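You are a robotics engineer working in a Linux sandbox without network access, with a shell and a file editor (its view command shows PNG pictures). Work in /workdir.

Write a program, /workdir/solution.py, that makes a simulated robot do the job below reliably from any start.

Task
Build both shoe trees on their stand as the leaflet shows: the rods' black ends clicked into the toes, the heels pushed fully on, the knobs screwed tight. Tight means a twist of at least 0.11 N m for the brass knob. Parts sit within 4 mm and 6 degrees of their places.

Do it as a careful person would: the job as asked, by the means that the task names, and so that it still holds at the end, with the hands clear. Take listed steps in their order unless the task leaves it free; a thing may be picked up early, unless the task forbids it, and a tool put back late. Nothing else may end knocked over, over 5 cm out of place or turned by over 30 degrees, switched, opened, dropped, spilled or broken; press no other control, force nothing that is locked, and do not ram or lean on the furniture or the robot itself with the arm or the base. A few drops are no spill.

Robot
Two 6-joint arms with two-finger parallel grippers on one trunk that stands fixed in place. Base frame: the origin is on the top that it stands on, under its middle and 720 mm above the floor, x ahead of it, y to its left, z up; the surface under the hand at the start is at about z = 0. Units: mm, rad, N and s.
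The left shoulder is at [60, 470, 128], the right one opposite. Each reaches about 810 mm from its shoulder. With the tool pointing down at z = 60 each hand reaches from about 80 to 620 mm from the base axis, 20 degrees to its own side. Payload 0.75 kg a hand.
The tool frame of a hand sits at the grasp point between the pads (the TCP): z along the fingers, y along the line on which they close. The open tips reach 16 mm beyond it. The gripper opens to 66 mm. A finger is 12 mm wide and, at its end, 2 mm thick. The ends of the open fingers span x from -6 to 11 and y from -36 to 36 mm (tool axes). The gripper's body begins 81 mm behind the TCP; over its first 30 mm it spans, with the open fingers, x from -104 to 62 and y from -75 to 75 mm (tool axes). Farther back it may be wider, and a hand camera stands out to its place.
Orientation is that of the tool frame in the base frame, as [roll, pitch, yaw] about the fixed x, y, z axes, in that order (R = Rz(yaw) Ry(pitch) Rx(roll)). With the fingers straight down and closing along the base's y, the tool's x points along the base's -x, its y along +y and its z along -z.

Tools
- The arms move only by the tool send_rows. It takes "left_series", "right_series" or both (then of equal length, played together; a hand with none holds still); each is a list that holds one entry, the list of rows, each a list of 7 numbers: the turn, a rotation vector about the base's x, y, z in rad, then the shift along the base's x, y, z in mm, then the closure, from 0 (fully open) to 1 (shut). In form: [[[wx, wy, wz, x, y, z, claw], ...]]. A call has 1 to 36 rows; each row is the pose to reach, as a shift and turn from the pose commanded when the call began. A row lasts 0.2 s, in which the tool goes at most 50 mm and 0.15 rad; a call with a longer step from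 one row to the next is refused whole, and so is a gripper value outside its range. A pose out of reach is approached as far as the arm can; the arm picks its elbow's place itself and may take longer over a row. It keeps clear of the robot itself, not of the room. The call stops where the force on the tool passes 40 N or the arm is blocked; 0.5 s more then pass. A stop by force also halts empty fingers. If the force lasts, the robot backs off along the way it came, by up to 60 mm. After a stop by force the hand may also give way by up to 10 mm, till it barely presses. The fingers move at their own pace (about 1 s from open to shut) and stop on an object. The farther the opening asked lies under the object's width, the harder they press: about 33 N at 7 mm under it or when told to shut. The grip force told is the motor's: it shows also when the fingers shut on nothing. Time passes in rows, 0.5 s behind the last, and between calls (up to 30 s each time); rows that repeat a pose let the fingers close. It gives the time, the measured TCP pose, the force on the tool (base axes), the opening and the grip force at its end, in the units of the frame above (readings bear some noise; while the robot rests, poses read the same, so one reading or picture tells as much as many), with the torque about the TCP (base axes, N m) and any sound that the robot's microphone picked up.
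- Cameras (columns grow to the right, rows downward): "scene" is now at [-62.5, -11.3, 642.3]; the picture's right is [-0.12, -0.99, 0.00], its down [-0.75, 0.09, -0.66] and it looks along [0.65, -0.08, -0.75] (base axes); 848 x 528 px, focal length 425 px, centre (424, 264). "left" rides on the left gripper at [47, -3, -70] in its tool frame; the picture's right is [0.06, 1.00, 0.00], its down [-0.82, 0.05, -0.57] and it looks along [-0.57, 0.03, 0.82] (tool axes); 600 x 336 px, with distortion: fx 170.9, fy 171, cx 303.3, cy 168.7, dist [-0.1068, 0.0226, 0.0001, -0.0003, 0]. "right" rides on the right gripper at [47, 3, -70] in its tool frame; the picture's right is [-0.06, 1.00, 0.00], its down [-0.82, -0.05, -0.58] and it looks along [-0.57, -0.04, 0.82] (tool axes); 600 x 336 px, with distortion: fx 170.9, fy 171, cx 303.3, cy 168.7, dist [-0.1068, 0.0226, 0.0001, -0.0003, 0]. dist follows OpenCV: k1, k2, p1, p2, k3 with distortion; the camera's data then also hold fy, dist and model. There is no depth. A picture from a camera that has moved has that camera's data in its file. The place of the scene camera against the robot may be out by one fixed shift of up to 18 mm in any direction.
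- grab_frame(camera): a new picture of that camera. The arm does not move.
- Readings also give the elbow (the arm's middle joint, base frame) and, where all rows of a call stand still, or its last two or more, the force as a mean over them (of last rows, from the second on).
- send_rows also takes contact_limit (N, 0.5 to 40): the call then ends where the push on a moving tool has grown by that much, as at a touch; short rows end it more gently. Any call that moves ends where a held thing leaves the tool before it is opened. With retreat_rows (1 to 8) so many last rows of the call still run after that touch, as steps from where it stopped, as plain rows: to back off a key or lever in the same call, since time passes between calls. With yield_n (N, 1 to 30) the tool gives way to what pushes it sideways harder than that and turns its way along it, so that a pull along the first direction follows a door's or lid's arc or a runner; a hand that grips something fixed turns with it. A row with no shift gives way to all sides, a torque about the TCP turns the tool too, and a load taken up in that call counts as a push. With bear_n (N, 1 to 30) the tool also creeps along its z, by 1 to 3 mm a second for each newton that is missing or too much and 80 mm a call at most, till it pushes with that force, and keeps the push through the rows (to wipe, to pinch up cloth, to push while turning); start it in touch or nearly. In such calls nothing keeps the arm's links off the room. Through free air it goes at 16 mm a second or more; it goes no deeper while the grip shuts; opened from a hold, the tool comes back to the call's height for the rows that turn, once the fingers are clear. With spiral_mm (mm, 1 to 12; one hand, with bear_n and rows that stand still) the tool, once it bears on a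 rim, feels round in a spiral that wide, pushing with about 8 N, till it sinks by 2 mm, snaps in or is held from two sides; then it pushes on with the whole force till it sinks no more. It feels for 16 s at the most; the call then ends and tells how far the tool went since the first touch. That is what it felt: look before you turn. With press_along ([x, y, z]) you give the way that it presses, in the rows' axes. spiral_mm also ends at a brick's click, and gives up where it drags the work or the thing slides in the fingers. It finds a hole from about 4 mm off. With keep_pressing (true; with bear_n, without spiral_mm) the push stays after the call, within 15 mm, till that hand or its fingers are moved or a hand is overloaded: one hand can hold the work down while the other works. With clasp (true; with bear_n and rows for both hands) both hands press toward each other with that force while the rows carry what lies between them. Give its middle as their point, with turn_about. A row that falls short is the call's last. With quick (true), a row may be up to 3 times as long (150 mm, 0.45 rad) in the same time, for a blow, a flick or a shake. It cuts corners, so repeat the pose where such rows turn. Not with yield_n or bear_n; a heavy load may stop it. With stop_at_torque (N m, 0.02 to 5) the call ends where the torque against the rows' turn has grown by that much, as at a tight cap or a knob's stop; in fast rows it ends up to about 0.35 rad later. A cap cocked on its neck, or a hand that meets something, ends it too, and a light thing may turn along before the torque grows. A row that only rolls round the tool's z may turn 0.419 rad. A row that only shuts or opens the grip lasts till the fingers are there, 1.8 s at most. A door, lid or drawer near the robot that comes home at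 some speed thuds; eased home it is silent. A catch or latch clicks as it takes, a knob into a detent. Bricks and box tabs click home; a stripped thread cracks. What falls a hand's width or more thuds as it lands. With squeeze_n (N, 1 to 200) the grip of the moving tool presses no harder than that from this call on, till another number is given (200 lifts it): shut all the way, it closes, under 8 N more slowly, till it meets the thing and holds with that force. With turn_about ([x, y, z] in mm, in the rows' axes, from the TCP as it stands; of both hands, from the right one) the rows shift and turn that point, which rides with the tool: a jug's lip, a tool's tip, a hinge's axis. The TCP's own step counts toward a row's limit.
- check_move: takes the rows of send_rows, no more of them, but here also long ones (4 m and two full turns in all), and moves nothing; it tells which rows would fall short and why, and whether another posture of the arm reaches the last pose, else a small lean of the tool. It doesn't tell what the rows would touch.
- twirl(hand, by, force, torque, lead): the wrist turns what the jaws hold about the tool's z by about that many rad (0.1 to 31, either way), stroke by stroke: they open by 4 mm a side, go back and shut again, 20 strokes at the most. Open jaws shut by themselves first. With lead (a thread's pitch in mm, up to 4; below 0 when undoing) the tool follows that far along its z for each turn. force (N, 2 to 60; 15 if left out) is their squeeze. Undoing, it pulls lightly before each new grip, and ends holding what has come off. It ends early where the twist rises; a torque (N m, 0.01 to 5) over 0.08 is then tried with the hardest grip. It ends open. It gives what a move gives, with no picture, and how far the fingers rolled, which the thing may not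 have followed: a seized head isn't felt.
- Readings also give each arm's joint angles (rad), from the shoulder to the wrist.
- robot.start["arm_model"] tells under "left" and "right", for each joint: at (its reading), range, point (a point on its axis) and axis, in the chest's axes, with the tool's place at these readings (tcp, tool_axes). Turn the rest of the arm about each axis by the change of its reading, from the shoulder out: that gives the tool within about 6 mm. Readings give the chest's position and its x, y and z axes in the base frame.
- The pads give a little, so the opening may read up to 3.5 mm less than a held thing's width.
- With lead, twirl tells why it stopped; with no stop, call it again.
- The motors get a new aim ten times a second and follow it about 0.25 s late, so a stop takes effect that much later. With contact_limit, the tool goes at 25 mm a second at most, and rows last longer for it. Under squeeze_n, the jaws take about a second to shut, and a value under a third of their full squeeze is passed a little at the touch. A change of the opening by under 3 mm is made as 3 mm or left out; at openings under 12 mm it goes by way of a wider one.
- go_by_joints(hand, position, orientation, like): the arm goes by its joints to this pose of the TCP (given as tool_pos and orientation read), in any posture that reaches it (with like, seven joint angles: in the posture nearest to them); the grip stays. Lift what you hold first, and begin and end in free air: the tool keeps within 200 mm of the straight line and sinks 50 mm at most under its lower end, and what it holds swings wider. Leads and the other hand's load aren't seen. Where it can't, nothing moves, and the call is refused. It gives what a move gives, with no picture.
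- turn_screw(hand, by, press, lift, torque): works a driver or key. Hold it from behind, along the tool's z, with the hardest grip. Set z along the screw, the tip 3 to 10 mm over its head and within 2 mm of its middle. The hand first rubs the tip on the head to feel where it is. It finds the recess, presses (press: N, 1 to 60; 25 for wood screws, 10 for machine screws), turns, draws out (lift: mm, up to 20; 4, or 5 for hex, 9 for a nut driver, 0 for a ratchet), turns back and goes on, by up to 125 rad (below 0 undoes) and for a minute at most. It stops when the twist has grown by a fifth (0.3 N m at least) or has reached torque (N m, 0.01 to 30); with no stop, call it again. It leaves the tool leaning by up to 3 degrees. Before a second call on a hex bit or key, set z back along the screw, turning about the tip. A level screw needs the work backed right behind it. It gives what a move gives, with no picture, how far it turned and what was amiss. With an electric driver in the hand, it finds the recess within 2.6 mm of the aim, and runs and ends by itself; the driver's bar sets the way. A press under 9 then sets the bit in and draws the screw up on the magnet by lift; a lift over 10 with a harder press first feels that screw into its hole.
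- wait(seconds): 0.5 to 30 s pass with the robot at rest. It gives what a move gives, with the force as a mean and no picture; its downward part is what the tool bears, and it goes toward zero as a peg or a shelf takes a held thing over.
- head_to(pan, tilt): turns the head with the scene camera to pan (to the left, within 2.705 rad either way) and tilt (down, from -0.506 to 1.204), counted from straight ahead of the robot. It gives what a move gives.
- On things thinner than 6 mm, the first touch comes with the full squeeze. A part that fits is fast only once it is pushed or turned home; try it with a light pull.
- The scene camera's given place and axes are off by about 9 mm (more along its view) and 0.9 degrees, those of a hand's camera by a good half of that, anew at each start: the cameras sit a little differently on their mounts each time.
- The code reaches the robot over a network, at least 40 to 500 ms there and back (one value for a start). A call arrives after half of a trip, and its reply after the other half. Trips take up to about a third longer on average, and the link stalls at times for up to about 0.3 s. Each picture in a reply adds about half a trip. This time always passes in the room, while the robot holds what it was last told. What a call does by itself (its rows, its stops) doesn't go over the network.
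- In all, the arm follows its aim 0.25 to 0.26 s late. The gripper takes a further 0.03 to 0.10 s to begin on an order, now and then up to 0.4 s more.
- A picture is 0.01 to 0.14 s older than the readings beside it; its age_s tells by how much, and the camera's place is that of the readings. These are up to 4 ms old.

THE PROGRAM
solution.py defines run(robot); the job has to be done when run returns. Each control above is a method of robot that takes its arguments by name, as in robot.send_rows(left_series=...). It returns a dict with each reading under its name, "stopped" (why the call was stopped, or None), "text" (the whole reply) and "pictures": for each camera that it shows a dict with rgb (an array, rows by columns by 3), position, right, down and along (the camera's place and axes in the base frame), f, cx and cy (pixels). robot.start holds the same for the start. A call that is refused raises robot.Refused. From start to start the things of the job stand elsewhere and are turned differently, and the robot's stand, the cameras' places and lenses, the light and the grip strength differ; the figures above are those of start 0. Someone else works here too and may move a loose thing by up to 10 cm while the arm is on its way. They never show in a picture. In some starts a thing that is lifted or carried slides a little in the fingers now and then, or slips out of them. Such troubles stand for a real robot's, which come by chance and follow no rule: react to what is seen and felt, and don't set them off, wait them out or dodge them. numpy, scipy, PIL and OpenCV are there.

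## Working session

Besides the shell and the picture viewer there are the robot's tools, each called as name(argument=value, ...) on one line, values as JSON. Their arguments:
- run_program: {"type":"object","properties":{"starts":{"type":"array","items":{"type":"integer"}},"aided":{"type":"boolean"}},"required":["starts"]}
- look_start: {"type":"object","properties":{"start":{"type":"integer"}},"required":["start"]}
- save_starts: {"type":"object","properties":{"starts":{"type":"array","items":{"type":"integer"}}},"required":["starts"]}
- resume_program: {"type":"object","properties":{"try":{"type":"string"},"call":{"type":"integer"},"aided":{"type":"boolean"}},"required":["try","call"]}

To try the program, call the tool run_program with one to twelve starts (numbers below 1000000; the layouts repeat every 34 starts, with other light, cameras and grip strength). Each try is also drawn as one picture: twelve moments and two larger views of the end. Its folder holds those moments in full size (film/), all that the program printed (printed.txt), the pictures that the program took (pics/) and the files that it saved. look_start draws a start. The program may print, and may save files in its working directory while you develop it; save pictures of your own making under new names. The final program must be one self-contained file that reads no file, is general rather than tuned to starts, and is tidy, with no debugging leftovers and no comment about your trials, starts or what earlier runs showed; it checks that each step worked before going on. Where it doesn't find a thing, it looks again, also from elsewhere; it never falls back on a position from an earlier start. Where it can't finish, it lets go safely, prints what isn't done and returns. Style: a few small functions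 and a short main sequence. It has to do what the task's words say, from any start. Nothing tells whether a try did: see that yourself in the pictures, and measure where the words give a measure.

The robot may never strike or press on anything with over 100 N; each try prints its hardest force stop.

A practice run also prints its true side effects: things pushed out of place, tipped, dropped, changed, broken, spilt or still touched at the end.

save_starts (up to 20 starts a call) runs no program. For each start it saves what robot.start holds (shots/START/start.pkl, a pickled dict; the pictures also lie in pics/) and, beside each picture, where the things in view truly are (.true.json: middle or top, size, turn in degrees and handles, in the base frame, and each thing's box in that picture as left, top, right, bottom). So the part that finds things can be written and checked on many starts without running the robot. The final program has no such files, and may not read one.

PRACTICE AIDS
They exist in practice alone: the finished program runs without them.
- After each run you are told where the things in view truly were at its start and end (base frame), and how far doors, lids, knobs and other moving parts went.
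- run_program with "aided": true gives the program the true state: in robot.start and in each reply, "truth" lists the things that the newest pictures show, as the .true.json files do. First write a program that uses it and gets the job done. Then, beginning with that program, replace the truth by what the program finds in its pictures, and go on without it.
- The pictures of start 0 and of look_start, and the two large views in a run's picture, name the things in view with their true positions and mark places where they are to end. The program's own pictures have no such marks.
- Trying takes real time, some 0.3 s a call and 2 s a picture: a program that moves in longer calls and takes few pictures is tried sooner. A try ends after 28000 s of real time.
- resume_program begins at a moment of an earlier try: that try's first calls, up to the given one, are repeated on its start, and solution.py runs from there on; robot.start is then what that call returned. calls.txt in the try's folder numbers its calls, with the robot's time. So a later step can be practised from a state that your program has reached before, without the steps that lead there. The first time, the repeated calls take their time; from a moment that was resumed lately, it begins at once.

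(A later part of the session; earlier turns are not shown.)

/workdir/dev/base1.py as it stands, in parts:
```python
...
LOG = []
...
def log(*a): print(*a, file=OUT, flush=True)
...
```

run_program(starts=[0])

```text
start 0: the program ran to its end; ended at 115 s after 82 calls; force stops 0; side effects: none; picture: runs/007_start0/film.png
truly, at the start (base frame, mm): cedar toe piece middle [288.0, 232.0, 35.0], turned -5.0 degrees; cedar heel piece middle [220.0, -473.0, 30.0], turned -24.0 degrees; cedar toe piece middle [402.0, 232.0, 35.0], turned 5.0 degrees; cedar heel piece middle [309.0, -487.0, 26.0], turned -30.0 degrees; steel rod middle [271.0, -267.0, 23.0], turned 0.0 degrees; steel rod middle [321.0, -267.0, 23.0], turned 0.0 degrees; brass knob middle [389.0, 374.0, 20.0], turned -64.0 degrees; steel rod middle [371.0, -267.0, 23.0], turned 0.0 degrees; steel rod middle [421.0, -267.0, 23.0], turned 0.0 degrees; brass knob middle [482.0, 326.0, 20.0], turned -60.0 degrees; shoe tree stand middle [345.0, -25.0, 29.0], turned -90.0 degrees; grey work board middle [345.0, -25.0, 12.0], turned -90.0 degrees; leaflet middle [619.0, 360.0, 133.0], turned -90.0 degrees; yellow football shirt middle [627.0, -15.0, 35.0], its own corners (two of the hem, then the upper outer ends) [[546.0, -11.0, 2.0], [622.0, 8.0, 1.0], [643.0, -113.0, 1.0], [566.0, 58.0, 3.0]], the middle of its top edge [719.0, -68.0, 2.0], 17% lying open
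truly, at the end (base frame, mm): cedar toe piece middle [288.0, 232.0, 35.0], turned -5.0 degrees; cedar heel piece middle [220.0, -473.0, 30.0], turned -24.0 degrees; cedar toe piece middle [402.0, 232.0, 35.0], turned 5.0 degrees; cedar heel piece middle [309.0, -487.0, 26.0], turned -30.0 degrees; steel rod middle [271.0, -267.0, 23.0], turned 0.0 degrees; steel rod middle [321.0, -267.0, 23.0], turned 0.0 degrees; brass knob middle [389.0, 374.0, 20.0], turned -64.0 degrees; steel rod middle [371.0, -267.0, 23.0], turned 0.0 degrees; steel rod middle [421.0, -267.0, 23.0], turned 0.0 degrees; brass knob middle [482.0, 326.0, 20.0], turned -60.0 degrees; shoe tree stand middle [345.0, -25.0, 29.0], turned -90.0 degrees; grey work board middle [345.0, -25.0, 12.0], turned -90.0 degrees; yellow football shirt middle [627.0, -15.0, 35.0], its own corners (two of the hem, then the upper outer ends) [[546.0, -11.0, 2.0], [622.0, 8.0, 1.0], [643.0, -113.0, 1.0], [566.0, 58.0, 3.0]], the middle of its top edge [719.0, -68.0, 2.0], 17% lying open; leaflet middle [619.0, 360.0, 133.0], turned -90.0 degrees; leaflet middle [619.0, -410.0, 133.0], turned -90.0 degrees
```

```bash
cd /workdir/runs; tail -n +3 007_start0/log.txt | tr -s ' ' | sed 's/\. / /g; s/\[ /[/g' | cut -c1-110
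```

```text
zero [0 0 0 0 0 0.] [0.7 0.8 0.1 -1.2 0.7 1 ] [1.6 1.9 5.6]
zero [0 0 0 0 0 0.] [0.4 1.6 0.2 0.4 1.1 0.3] [1.1 0.2 5 ]
zero [0 0 0 0 0 0.] [0.6 1.2 2.1 0.4 -0.5 0.5] [1.3 -0.3 5 ]
zero [0 0 0 0 0 0.] [0.9 1.7 2.8 -0.8 -0 1.1] [0.6 -1.6 4.1]
j2 [0 0 3 0 0 0.] [1 2.3 3.1 -0.8 -1 1.2] [1.3 3.1 5.1]
j2 [0 0 6 0 0 0.] [1.4 1.9 11.8 -0.3 -6.5 1.5] [3.2 4.3 5.4]
j2 [0 0 9 0 0 0.] [1.2 2.3 11.8 -0.9 -6.1 1.5] [1.4 0.9 5.7]
j2 [0 0 12 0 0 0.] [1.6 2.3 17.7 0.3 -8.6 0.5] [2.1 4 3.3]
j2 [0 0 15 0 0 0.] [0.9 3 22.3 0.6 -7.4 -0.2] [3.3 4.5 3.6]
j2 [0 0 18 0 0 0.] [1.3 2.3 24.1 -1.1 -9.7 0.6] [1 1.1 3.7]
j2 [0 0 21 0 0 0.] [1.1 3.6 24.1 0.7 -8.4 -2 ] [-1.5 -0.2 2.9]
j2 [0 0 18 0 0 0.] [1.1 3.8 24.4 0.1 -8.2 -1.8] [-5.6 -9.1 -0.3]
j2 [0 0 15 0 0 0.] [1.7 3.7 23.9 -0.7 -3.2 -1 ] [-10.5 -14.3 -2.7]
j2 [0 0 12 0 0 0.] [2.2 5 16.4 -1.1 0.1 -0.4] [-10.7 -15.2 -3 ]
j2 [0 0 9 0 0 0.] [2.2 5.8 15.2 -1.1 0.6 -0.3] [-5.1 -7 1.2]
j2 [0 0 6 0 0 0.] [1.5 7.1 7 0.5 3.7 -1.5] [-9.7 -13 -1.7]
j2 [0 0 3 0 0 0.] [1.7 7.3 5.3 -0.5 3.2 -1 ] [-10.6 -14.9 -2 ]
j2 [0 0 0 0 0 0.] [3.2 7.6 4.5 -3 2 1 ] [-2.4 -4.4 2 ]
j2 [0 0 -3 0 0 0.] [3.9 7.3 4.1 -1.1 0.1 1.3] [-3 -3.8 1.3]
j2 [0 0 -6 0 0 0.] [3.4 8.8 0.3 0.1 0.9 0.5] [-10 -12.3 -2.4]
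j4 [0 0 -6 0 3 0.] [4.2 8.6 -0 -1.6 0.3 1.6] [-9.5 -13.1 -2.4]
j4 [0 0 -6 0 6 0.] [3.5 7.7 1.5 -0.3 -1.9 0.6] [-2 -1.7 1 ]
j4 [0 0 -6 0 9 0.] [3.3 7.6 1.7 -1 3.8 -1.4] [-7.7 -10.9 -2.2]
j4 [0 0 -6 0 12 0.] [3.2 8 0.7 -1 4.4 -1.5] [-4.7 -3.8 -0.8]
j4 [0 0 -6 0 15 0.] [2.9 7.9 0.8 -0.9 4.3 0.2] [-3.7 -4.5 -0.5]
j4 [0 0 -6 0 18 0.] [3.1 8.2 0.4 -2.8 6.9 -1.1] [1.7 3.2 0.6]
j4 [0 0 -6 0 21 0.] [3 9.3 -0.8 -3.2 9.1 0.9] [2.1 3.6 2.4]
j4 [0 0 -6 0 18 0.] [3 9.5 -0.4 -3.6 10.7 1 ] [-3.7 -5 -1.3]
j4 [0 0 -6 0 15 0.] [2.7 9.4 -0.5 -3.6 11 0.7] [-3.6 -5.7 -2.1]
j4 [0 0 -6 0 12 0.] [2.7 9.4 -0.5 -3.6 10.9 -1.2] [-4.6 -6.4 -3.3]
j4 [0 0 -6 0 9 0.] [2.5 9.5 -1 -3.6 11.4 -1.4] [-7.8 -10.7 -2.2]
j4 [0 0 -6 0 6 0.] [2.5 10 -1.9 -0.6 7.7 -2.3] [-0.3 1.3 0.4]
j4 [0 0 -6 0 3 0.] [2.6 10.1 -2.5 -0.6 8.2 -2.2] [-7.2 -10.7 -0.9]
j4 [0 0 -6 0 0 0.] [2 10 -2.3 0 2.4 -3 ] [-1 0.2 1.9]
j4 [0 0 -6 0 -3 0.] [1.8 10.2 -2.7 0 2.5 -3.1] [-4.9 -6.4 0.2]
j4 [0 0 -6 0 -6 0.] [1.1 9.3 -1.2 1.6 -6.8 -4.3] [0.3 2.1 2.3]
j0 [3 0 -6 0 -6 0.] [1.3 9.2 -0.7 0.6 -9.2 -3.9] [2 2.6 3.5]
j0 [6 0 -6 0 -6 0.] [2.9 10.1 -1.2 0.6 -9.7 -2.3] [0.8 -1.2 2.4]
j0 [9 0 -6 0 -6 0.] [5.2 10.3 -1.3 1.4 -9.2 -3.2] [1 -0.1 2.2]
j0 [12 0 -6 0 -6 0.] [7.7 10.2 -0.3 1.4 -10 -2.7] [-3.3 -6.3 -1.5]
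j0 [15 0 -6 0 -6 0.] [10.7 9.4 0.6 0.6 -10.8 -3.5] [2.8 1.2 1.9]
j0 [18 0 -6 0 -6 0.] [14.2 9.8 -0.4 0.6 -10.2 -1 ] [0.6 0.9 0.4]
j0 [21 0 -6 0 -6 0.] [18.5 9.2 1 0.6 -11 -2.7] [-3.2 -5.8 -0.4]
j0 [18 0 -6 0 -6 0.] [19.1 9.3 0.7 0.6 -10.9 -2.1] [-0.9 -1.8 0.6]
j0 [15 0 -6 0 -6 0.] [19.1 9.3 0.7 0.6 -10.9 -2.1] [-4.2 -4.7 -1.9]
j0 [12 0 -6 0 -6 0.] [16.2 9.7 0 0.6 -10.6 -3 ] [-2.6 -2.9 -0.7]
j0 [9 0 -6 0 -6 0.] [12.2 10.6 -1.4 1.4 -9.4 -3.2] [-5.1 -5.9 -2 ]
j0 [6 0 -6 0 -6 0.] [10.4 11.4 -1.6 1.4 -9.9 -4 ] [-1.7 -2.8 -1.4]
j0 [3 0 -6 0 -6 0.] [7.2 11.5 -2.8 1.6 -7.4 -3.2] [-6.6 -8 -2 ]
j0 [0 0 -6 0 -6 0.] [4.4 11.9 -3.6 1.6 -7.1 -3.1] [-5.8 -5.3 -2.6]
j0 [-3 0 -6 0 -6 0.] [0.9 12.1 -4.5 1.6 -6.3 -4.5] [-3.9 -4.1 -1.2]
j0 [-6 0 -6 0 -6 0.] [-2.5 11.8 -4.4 1 -5.4 -3.8] [-5.8 -7.3 -2.3]
j3 [-6 0 -6 3 -6 0.] [-2.7 12 -4.8 1 -5.2 -3.9] [-5.3 -6.9 -1.5]
j3 [-6 0 -6 6 -6 0.] [-2.8 12.1 -5.3 1 -4.8 -4.1] [-5.5 -7.6 -2.2]
j3 [-6 0 -6 9 -6 0.] [-2.8 12 -5.5 1 -4.5 -2.1] [-7.6 -10.1 -2.4]
j3 [-6 0 -6 12 -6 0.] [-2.6 12.2 -0.9 4.8 -14.1 3.1] [6.1 7.7 3.9]
j3 [-6 0 -6 15 -6 0.] [-2.8 12.9 -1.7 12.3 -8.8 2.9] [-3.9 -5.2 -1 ]
j3 [-6 0 -6 18 -6 0.] [-3 13.1 -2.1 12.3 -8.6 2.8] [-3.8 -4.9 -1 ]
j3 [-6 0 -6 21 -6 0.] [-2.9 12.6 -1.2 13.7 -9.2 2.4] [3.9 4.3 1.5]
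j3 [-6 0 -6 18 -6 0.] [-2.6 12.3 -0.4 14.1 -11.9 2.6] [5.8 8.1 3.5]
j3 [-6 0 -6 15 -6 0.] [-2.9 12.6 0.3 14.1 -12.8 0.3] [6.3 9.6 2.9]
j3 [-6 0 -6 12 -6 0.] [-3 11.8 1.5 9.6 -14 0.5] [0.3 -0.5 0.9]
j3 [-6 0 -6 9 -6 0.] [-3 11.8 1.5 9.6 -14 0.5] [-0.6 0.1 0.8]
j3 [-6 0 -6 6 -6 0.] [-3.1 12 1.1 9.6 -13.8 0.3] [-4.1 -4.3 0.4]
j3 [-6 0 -6 3 -6 0.] [-3.2 12.7 0.7 5.2 -13.4 0.4] [0.9 2.5 1.4]
j3 [-6 0 -6 0 -6 0.] [-2.8 11.7 2 0.6 -14.5 1 ] [4.7 6.1 3 ]
j3 [-6 0 -6 -3 -6 0.] [-2.9 11.5 2.6 0.6 -14.9 0.9] [4.6 7.6 3.2]
j3 [-6 0 -6 -6 -6 0.] [-3.3 12.7 1.7 -2.9 -14 -0.6] [-0.4 -0.5 0.1]
dither [-4.3 3.2 -1.9 13.2 22.7 -9.4] [-2.9 -3.1 -0.9] [-1.7 -3.9 -0.7]
dither [-8.8 11.6 -19.4 12.1 34.8 -16.6] [0.3 -2.7 0.1] [6.9 8.9 2 ]
dither [-4.3 18.3 -21.7 10.3 29.6 -6.3] [-0.3 -0.6 -2.5] [8.4 10 2.8]
dither [-1.5 18.3 -11.1 11.7 24.4 -8.8] [-2.8 -1.1 -5.5] [9.6 11.8 1.8]
dither [-2.1 19.4 1.9 10.4 18.8 -7.3] [-3.8 -3.4 -9.9] [2.1 2.2 -4.7]
dither [-7.8 10.4 -5.7 8.6 24 -10.1] [-0.3 -4.1 -3.3] [-2.7 -2.8 -1.4]
dither [-9.6 9.8 -5.3 11.9 26.7 -11.7] [-0.6 -4.8 -3.3] [2.8 3.3 0.2]
dither [-3.9 14.6 -7.9 9.2 28 -10.5] [-2.2 -3.3 -4.7] [-4 -4.8 -4 ]
dither [-1.5 13.5 -5.3 6.6 27.2 -6 ] [-3.1 -3.4 -4.8] [7 9.4 1.4]
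dither [0.2 8 -11.1 10.6 28 -2 ] [-3.4 -1.1 -0.7] [4.6 6.1 3 ]
dither [-3.8 15.9 -17.6 11.1 32.7 -10 ] [-1.6 -1.7 -2.6] [3.1 2.9 0.1]
dither [-2.7 9.5 -13.7 9.8 29.5 -6.8] [-1.9 -1.7 -0.6] [3.7 7.4 2.3]
```

```bash
cd /workdir
cat > dev/sheet.py <<'E'
import cv2,numpy as np,pickle
def sheet(ims,cols,fn,scale=1.,flip=True,crop=None,labels=None):
    out=[]
    for i,im in enumerate(ims):
        if flip: im=im[::-1,::-1]
        if crop: im=im[crop[1]:crop[3],crop[0]:crop[2]]
        im=cv2.resize(np.ascontiguousarray(im),None,fx=scale,fy=scale,interpolation=cv2.INTER_CUBIC if scale>=1 else cv2.INTER_AREA)
        cv2.putText(im,str(i if labels is None else labels[i]),(3,14),0,.5,(0,255,255),1); out.append(im)
    while len(out)%cols: out.append(out[0]*0)
    cv2.imwrite(fn,np.vstack([np.hstack(out[k:k+cols]) for k in range(0,len(out),cols)])[...,::-1])
def load(run): return pickle.load(open(f'/workdir/runs/{run}/log.pkl','rb'))
E
python3 - <<'E'
import sys; sys.path.insert(0,'dev')
from sheet import *
s,L=load('006_start4')
sheet([l['pic']['rgb'] for l in L[1:22]],6,'v/a.png',1.4,crop=(200,100,400,320),labels=range(1,22))
E
```

```text
(no output)
```

View /workdir/v/a.png

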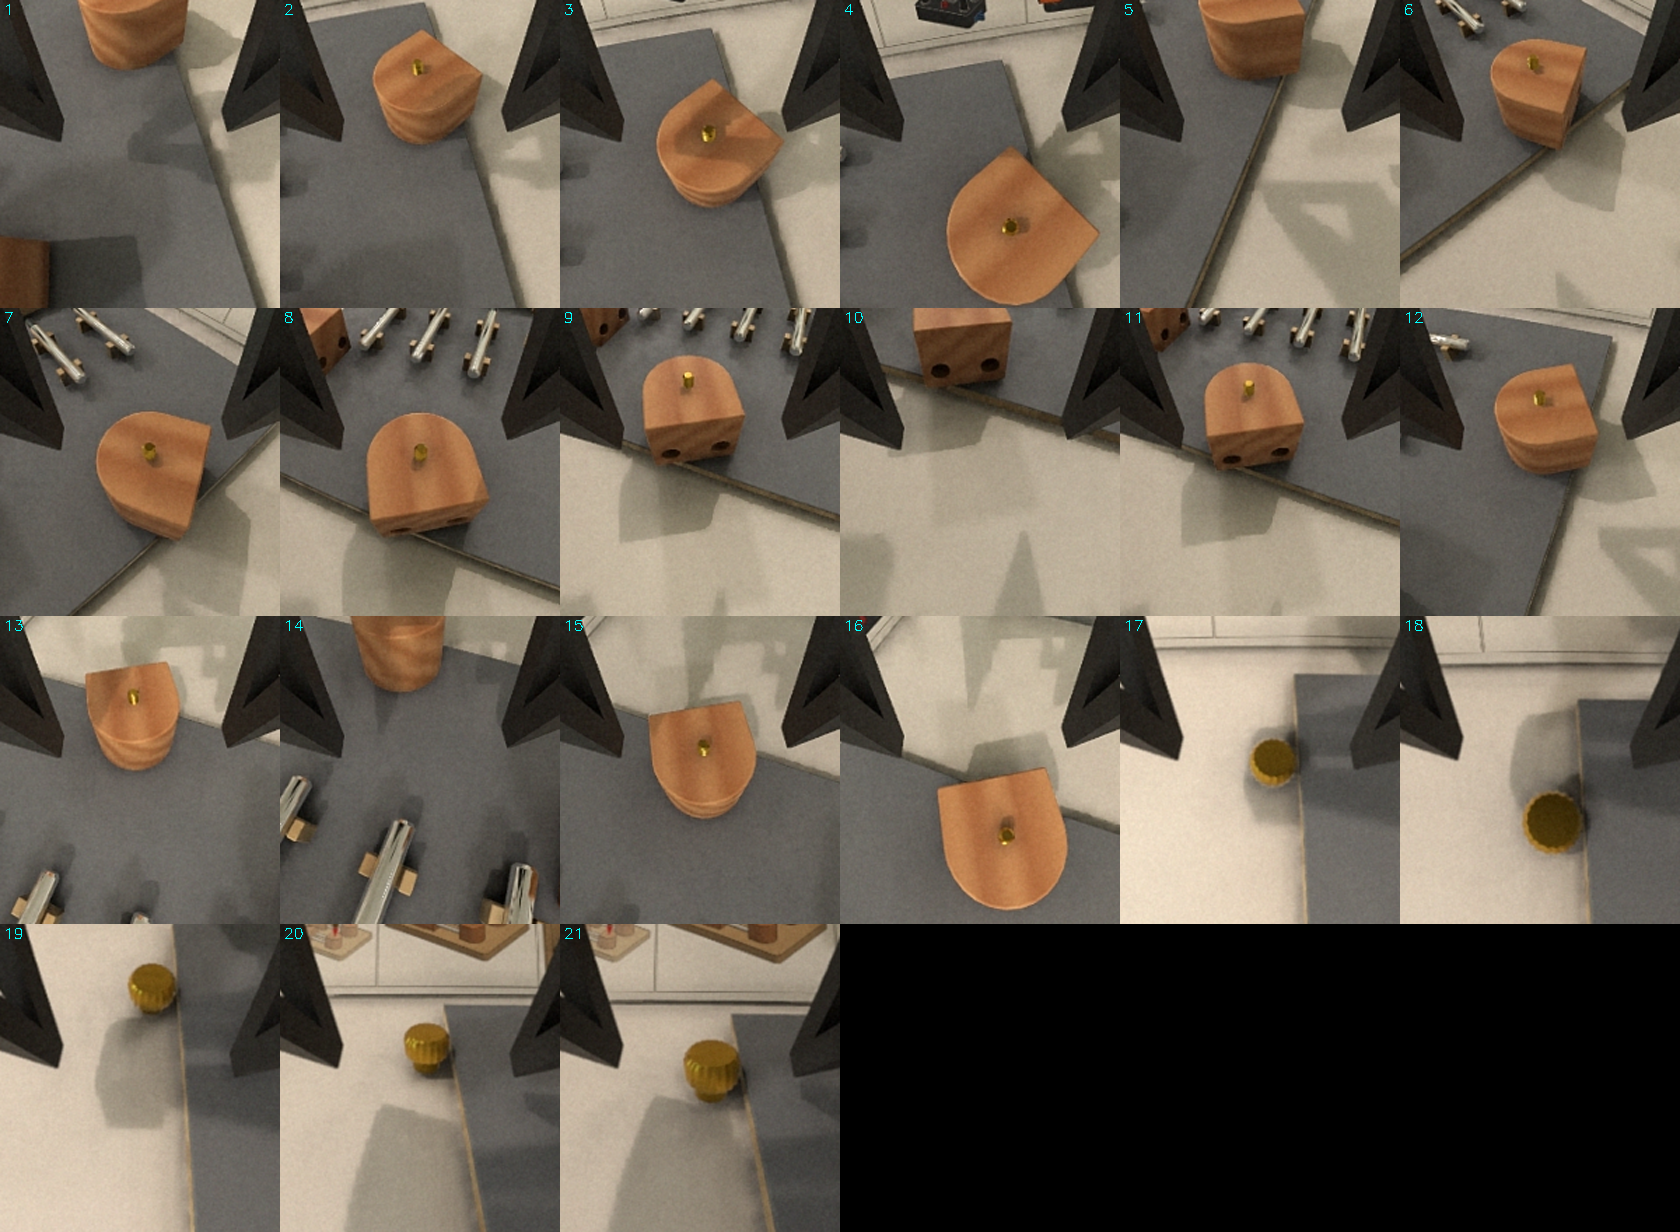

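```bash
cd /workdir; python3 - <<'E'
import sys; sys.path.insert(0,'dev')
from sheet import *
s,L=load('006_start1')
idx=[2,3,4,7,8,10,11,15,18,19,20,21,22,23]
s2,L2=load('006_start4')
sheet([L[i]['pic']['rgb'] for i in idx]+[L2[i]['pic']['rgb'] for i in (23,24,25,26)],3,'v/a.png',1.0,labels=idx+[L2[i]['r']['left_finger_gap'] for i in (23,24,25,26)])
E
```

```text
(no output)
```

View /workdir/v/a.png

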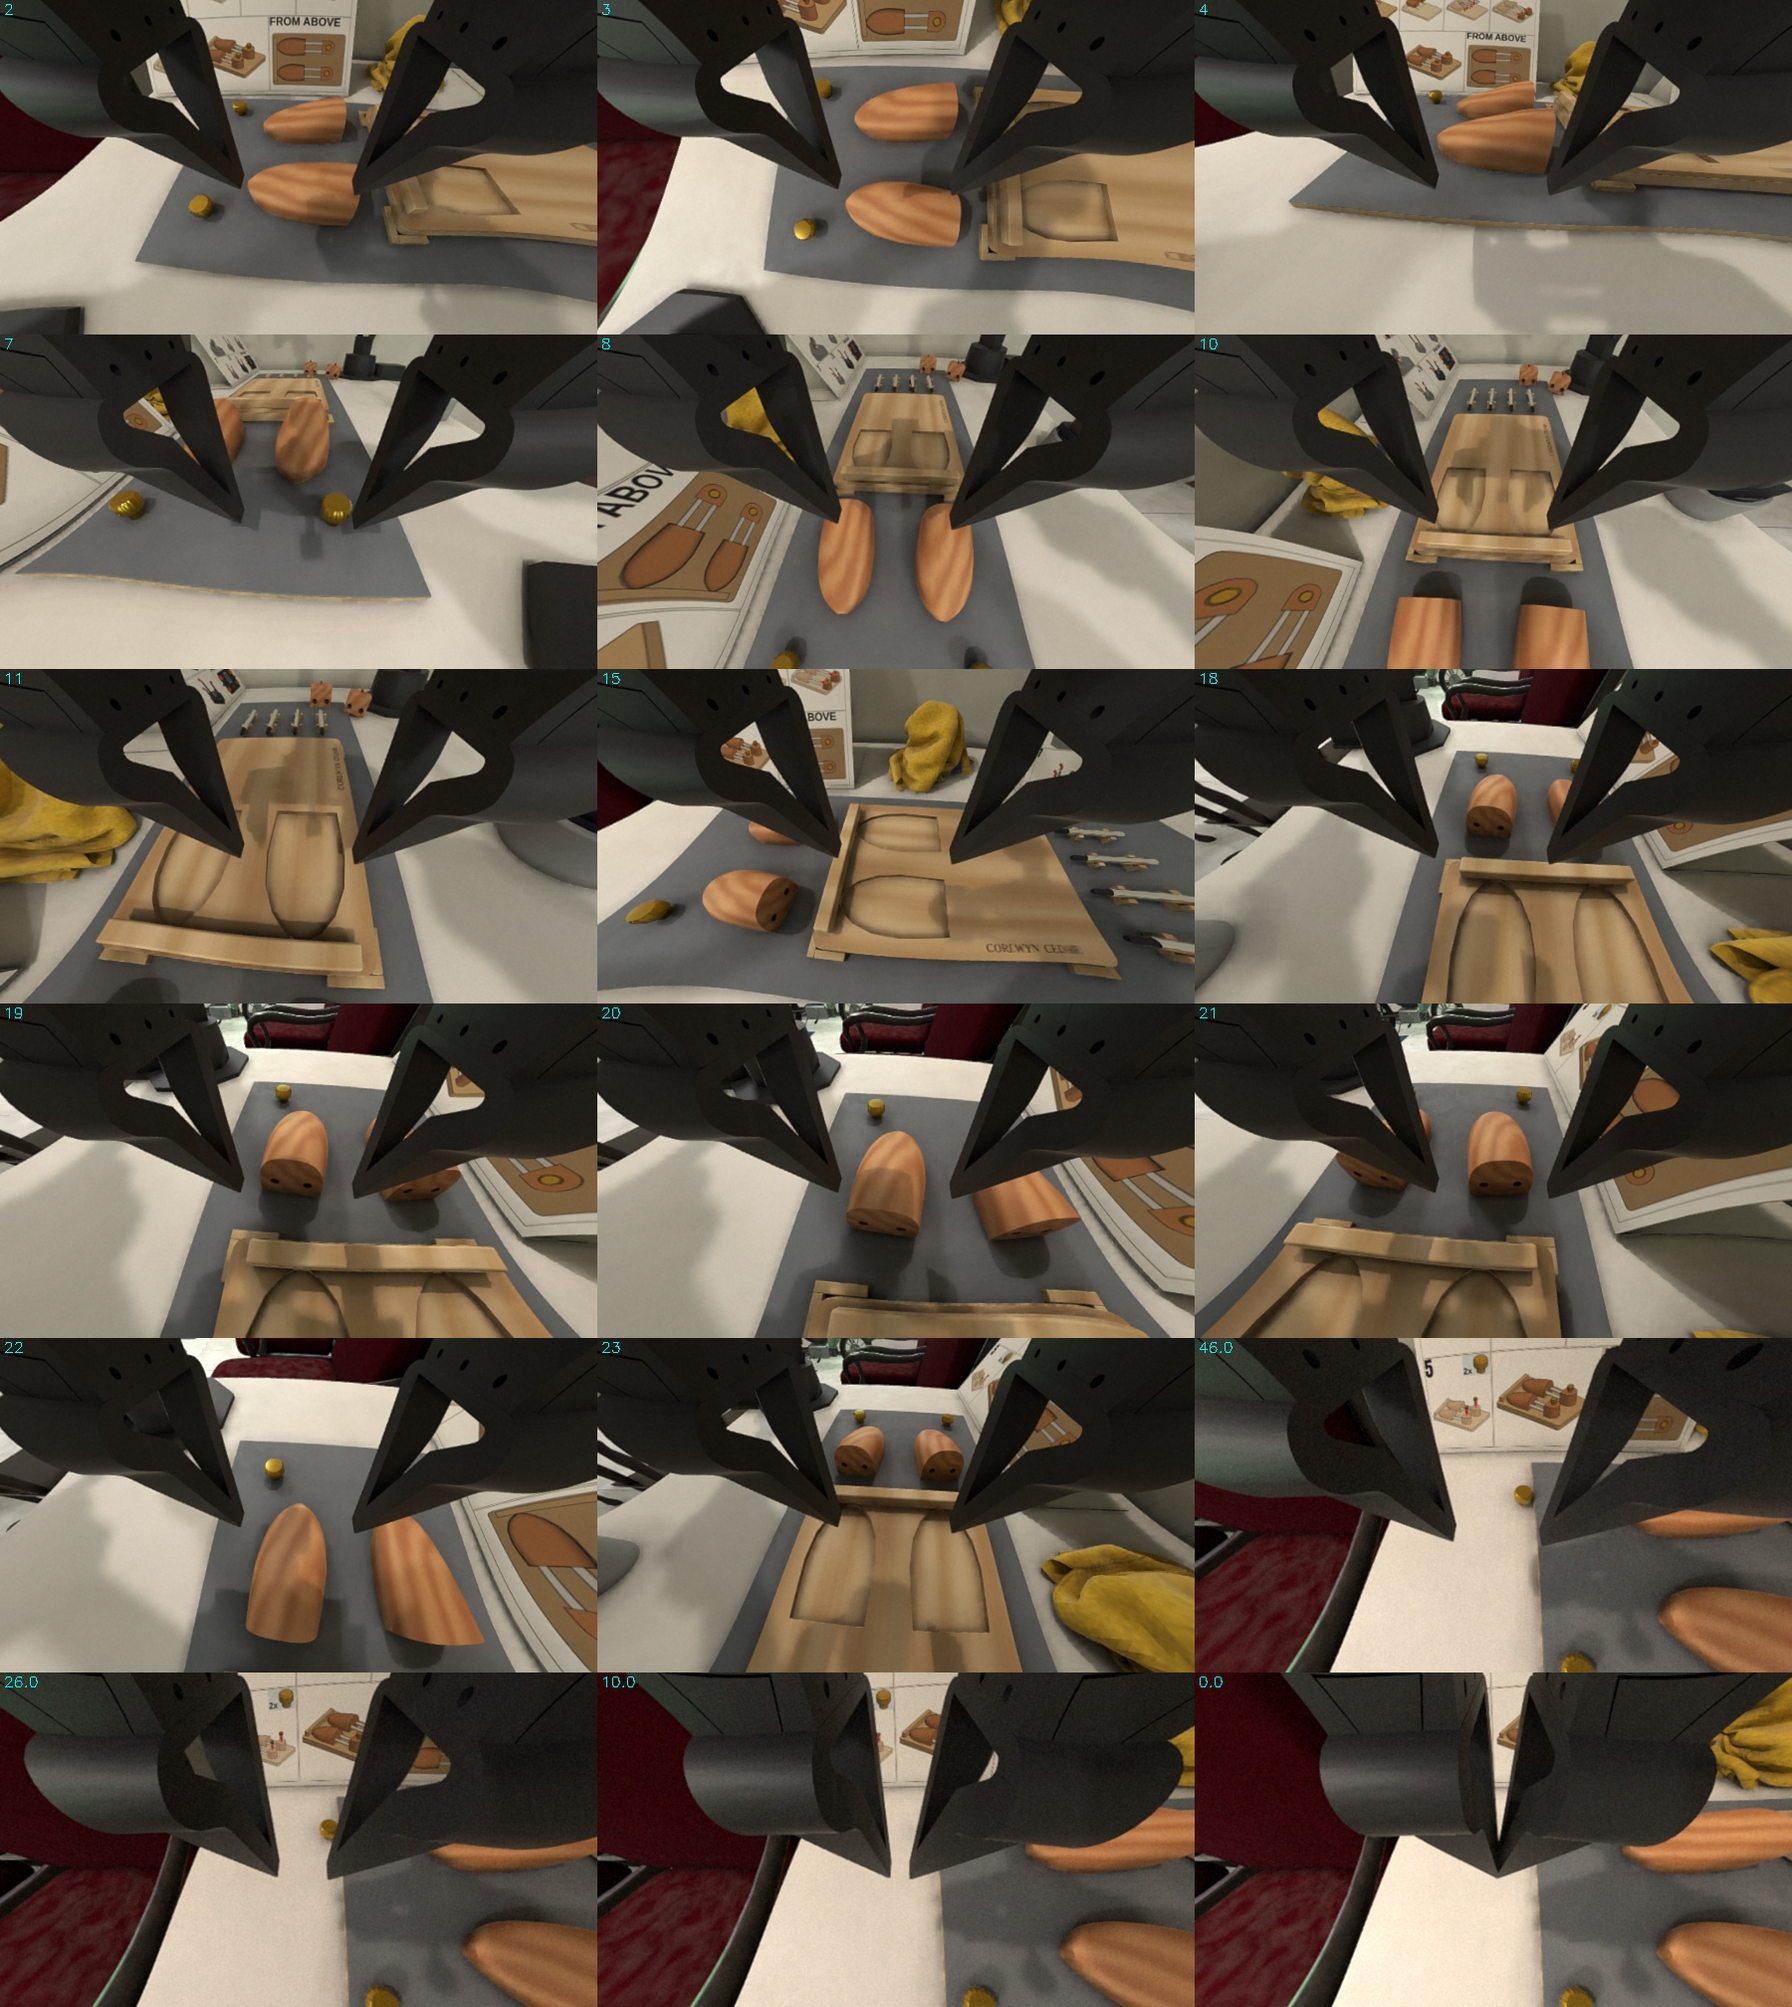

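```bash
cd /workdir; cat > dev/vis0.py <<'E'
import numpy as np, cv2, pickle, sys
sys.path.insert(0,'/workdir/dev')
from sheet import *
from scipy.spatial.transform import Rotation as Rot
from scipy.optimize import least_squares
np.set_printoptions(precision=2,suppress=True,linewidth=170)
def rexp(w): return cv2.Rodrigues(np.asarray(w,float))[0]
def rlog(R): return Rot.from_matrix(R).as_rotvec()
def rz(d): return rexp([0,0,np.radians(d)])
class View:
    def __init__(s,pic,gap=None):
        s.rgb=pic['rgb']; s.c=np.array(pic['position'],float)
        s.R=Rot.from_matrix(np.array([pic['right'],pic['down'],pic['along']]).T).as_matrix()
        s.c0,s.R0=s.c.copy(),s.R.copy()
        s.f=np.array([pic['f'],pic.get('fy',pic['f'])]); s.pp=np.array([pic['cx'],pic['cy']]); s.dist=np.array(pic.get('dist',np.zeros(5)))
        g=np.log(cv2.GaussianBlur(s.rgb.astype(np.float32),(0,0),.7)+8)
        s.lin=cv2.GaussianBlur(s.rgb.astype(np.float32),(0,0),.6)
        s.free=np.ones(s.rgb.shape[:2],np.uint8)
        if gap is not None:
            dark=(cv2.GaussianBlur(s.rgb,(0,0),1).max(2)<58).astype(np.uint8); dark[:125]=0
            dark=cv2.morphologyEx(dark,cv2.MORPH_OPEN,np.ones((3,3)))
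            h=(gap-66)*.86
            for pol in ([(0,170),(120,170),(236-h,137),(250-h,137),(256-h,160),(300-h*.5,336),(0,336)][:0]+[(0,172),(130,172),(238-h,138),(250-h,140),(205-h*1.8,275),(170-h*2,336),(0,336)],
                        [(600,200),(470,185),(360+h,142),(350+h,146),(390+h*1.8,285),(420+h*2,336),(600,336)]):
                cv2.fillPoly(s.free,[np.int32(pol)],0)
            s.free=cv2.erode(s.free,np.ones((7,7)))
    def proj(s,P,c=None,R=None):
        X=(np.asarray(P,float)-(s.c if c is None else c))@(s.R if R is None else R)
        z=np.maximum(X[...,2:],1e-3); x=X[...,:2]/z; r2=np.minimum((x*x).sum(-1,keepdims=True),9)
        k1,k2,p1,p2,_=s.dist; a,b=x[...,:1],x[...,1:]
        x=x*(1+k1*r2+k2*r2*r2)+np.concatenate([2*p1*a*b+p2*(r2+2*a*a),p1*(r2+2*b*b)+2*p2*a*b],-1)
        return x*s.f+s.pp
    def ray(s,uv):
        xd=(np.asarray(uv,float)-s.pp)/s.f; x=xd.copy()
        for _ in range(20): r2=(x*x).sum(-1,keepdims=True); x=.5*x+.5*xd/(1+s.dist[0]*r2+s.dist[1]*r2*r2)
        return np.concatenate([x,np.ones_like(x[...,:1])],-1)@s.R.T
    def hit(s,uv,z):
        d=s.ray(uv); return s.c+d*((z-s.c[2])/d[...,2:])
    def ok(s,uv):
        h,w=s.free.shape; u=np.clip(uv,-1,[w,h]).astype(int)
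        return (u[...,0]>2)&(u[...,0]<w-3)&(u[...,1]>2)&(u[...,1]<h-3)&(s.free[np.clip(u[...,1],0,h-1),np.clip(u[...,0],0,w-1)]>0)
    def samp(s,img,uv):
        sh=uv.shape[:-1]; m=np.clip(uv,-9,2000).reshape(sh[0],-1,2).astype(np.float32)
        return cv2.remap(img,m,None,cv2.INTER_LINEAR,borderMode=cv2.BORDER_REPLICATE).reshape(*sh,-1)
    def ortho(s,org,ex,ey,n,m,sc):
        a,b=np.meshgrid(np.arange(n)/sc,np.arange(m)/sc)
        uv=s.proj(np.array(org,float)+a[...,None]*np.array(ex)+b[...,None]*np.array(ey))
        return cv2.remap(s.rgb,np.clip(uv,-9,2000).astype(np.float32),None,cv2.INTER_CUBIC)
def seg(a,b,n):
    a,b=np.array(a,float),np.array(b,float); P=a+(b-a)*((np.arange(n)+.5)/n)[:,None]
    return P,np.tile((b-a)/np.linalg.norm(b-a),(n,1))
def measure(v,P,N,W,rng):
    """P points, N (tangent), W colour weights (sign: along the left normal). returns uv found, normal, ok"""
    uv=v.proj(P); t=v.proj(P+.5*N)-uv; t/=np.linalg.norm(t,axis=1,keepdims=True)+1e-9; n=np.c_[t[:,1],-t[:,0]]
    s=np.arange(-rng-2,rng+2.01,.5)
    pts=uv[:,None,None]+s[None,:,None,None]*n[:,None,None]+np.array([-1.5,0,1.5])[None,None,:,None]*t[:,None,None]
    pr=v.samp(v.lin,pts).mean(2)
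    g=pr[:,3:]-pr[:,:-3]; sm=(s[3:]+s[:-3])/2
    lum=(pr[:,3:]+pr[:,:-3]).mean(2)/2+20
    sc=np.where(np.abs(W).sum(1,keepdims=True)>0,(g*W[:,None]).sum(2),np.linalg.norm(g,axis=2)/1.7)
    k=np.argmax((sc/lum)[:,1:-1]*np.exp(-.25*(sm[1:-1]/rng)**2),1)+1; i=np.arange(len(P))
    for _ in range(2): k=np.clip(k+(sc[i,k+1]>sc[i,k]).astype(int)-(sc[i,k-1]>sc[i,k]),1,len(sm)-2)
    a,b,c=sc[i,k-1],sc[i,k],sc[i,k+1]
    d=sm[k]+.5*np.clip((a-c)/(2*(a-2*b+c)-1e-9),-1,1)
    f=uv+d[:,None]*n
    ok=v.ok(uv)&v.ok(f)&(b/lum[i,k]>.04)&(b>=a)&(b>=c)&(((P-v.c)@v.R[:,2])>20)
    return f,n,ok
def draw(v,P,sc=2,col=(0,255,0),im=None):
    if im is None: im=cv2.resize(v.rgb,None,fx=sc,fy=sc,interpolation=cv2.INTER_CUBIC)
    for u in (v.proj(P) if P.shape[-1]==3 else P):
        if np.abs(u).max()<3000: cv2.circle(im,tuple(np.int32((u+.5)*sc*16-8)),12,col,-1,cv2.LINE_AA,4)
    return im
E
cat > dev/g1.py <<'E'
from vis0 import *
C=np.array([345,-25,0.])
def board():
    c=[(-145,-420),(145,-420),(145,420),(-145,420)]
    S=[seg((*c[i],9),(*c[(i+1)%4],9),n) for i,n in enumerate((30,80,30,80))]
    return np.vstack([s[0] for s in S])+C,np.vstack([s[1] for s in S])
def fit(v,P,T,W,rngs):
    for rng in rngs:
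        f,n,ok=measure(v,P,T,W,rng)
        def res(x): return np.r_[((v.proj(P[ok],v.c0+x[:3],rexp(x[3:]/300)@v.R0)-f[ok])*n[ok]).sum(1),x/20]
        x=least_squares(res,np.r_[v.c-v.c0,rlog(v.R@v.R0.T)*300],loss='cauchy',f_scale=max(rng/5,.5)).x
        v.c,v.R=v.c0+x[:3],rexp(x[3:]/300)@v.R0
    return x,np.median(np.abs(res(x)))
if __name__=='__main__':
    P,T=board(); out=[]
    for run,ids in (('006_start1',[0,15,23,11]),):
        s,L=load(run)
        for i in ids:
            v=View(L[i]['pic'],66 if i else None)
            for sg in (1,):
                print(fit(v,P,T,np.tile([-.33,-.33,-.33],(len(P),1))*sg,[18,12,8,4,3]))
            out.append(draw(v,P,1)[:336,:600] if i else cv2.resize(draw(v,P,1),(600,336)))
    sheet(out,2,'/workdir/v/a.png',1,flip=False)
E
cd dev; python3 g1.py
```

```text
(array([ 9.97, -2.26, -5.54,  2.55,  3.85,  0.78]), np.float64(0.13295408135582706))
(array([-7.44, -3.11,  0.69,  1.6 , -8.81,  1.83]), np.float64(0.07772377784164072))
(array([-3.14, -8.44,  1.57,  3.  , -7.71,  2.12]), np.float64(0.04981899679931466))
(array([-1.52,  5.5 ,  1.85,  0.75, -8.03,  0.91]), np.float64(0.07814265726448041))
```

View /workdir/v/a.png

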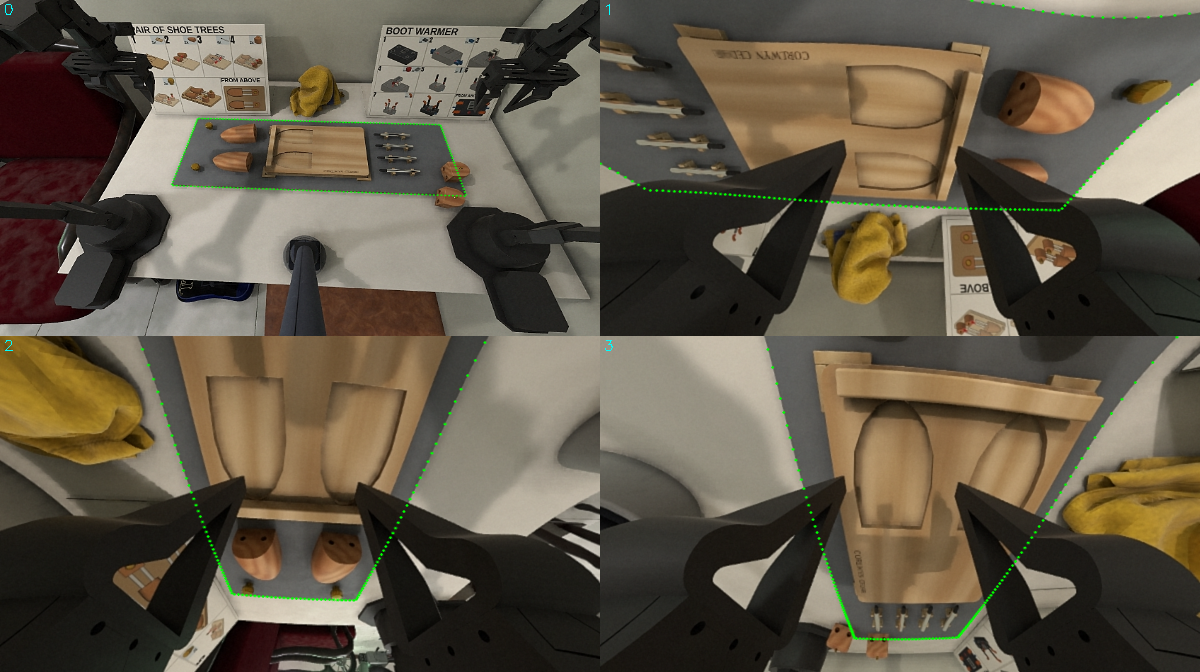

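```bash
cd /workdir/dev; cat > g2.py <<'E'
from g1 import *
P,T=board(); out=[]
s,L=load('006_start1')
for i in (15,23,11,13):
    v=View(L[i]['pic'],66); fit(v,P,T,np.tile([-.33,-.33,-.33],(len(P),1)),[18,12,8,4,3])
    im=v.ortho(C+[120,170,33],[0,-1,0],[-1,0,0],850,600,2.5)
    for y in range(-160,171,20): cv2.putText(im,str(y),(int((170-y)*2.5)-8,598),0,.35,(255,255,255)); cv2.line(im,(int((170-y)*2.5),575),(int((170-y)*2.5),585),(0,255,0)); cv2.line(im,(int((170-y)*2.5),297),(int((170-y)*2.5),303),(0,255,0))
    for x in range(-100,101,20): cv2.putText(im,str(x),(0,int((120-x)*2.5)+4),0,.35,(255,255,255)); cv2.line(im,(480,int((120-x)*2.5)),(486,int((120-x)*2.5)),(0,255,0))
    out.append(im)
sheet(out,2,'/workdir/v/a.png',1,flip=False)
E
python3 g2.py
```

```text
(no output)
```

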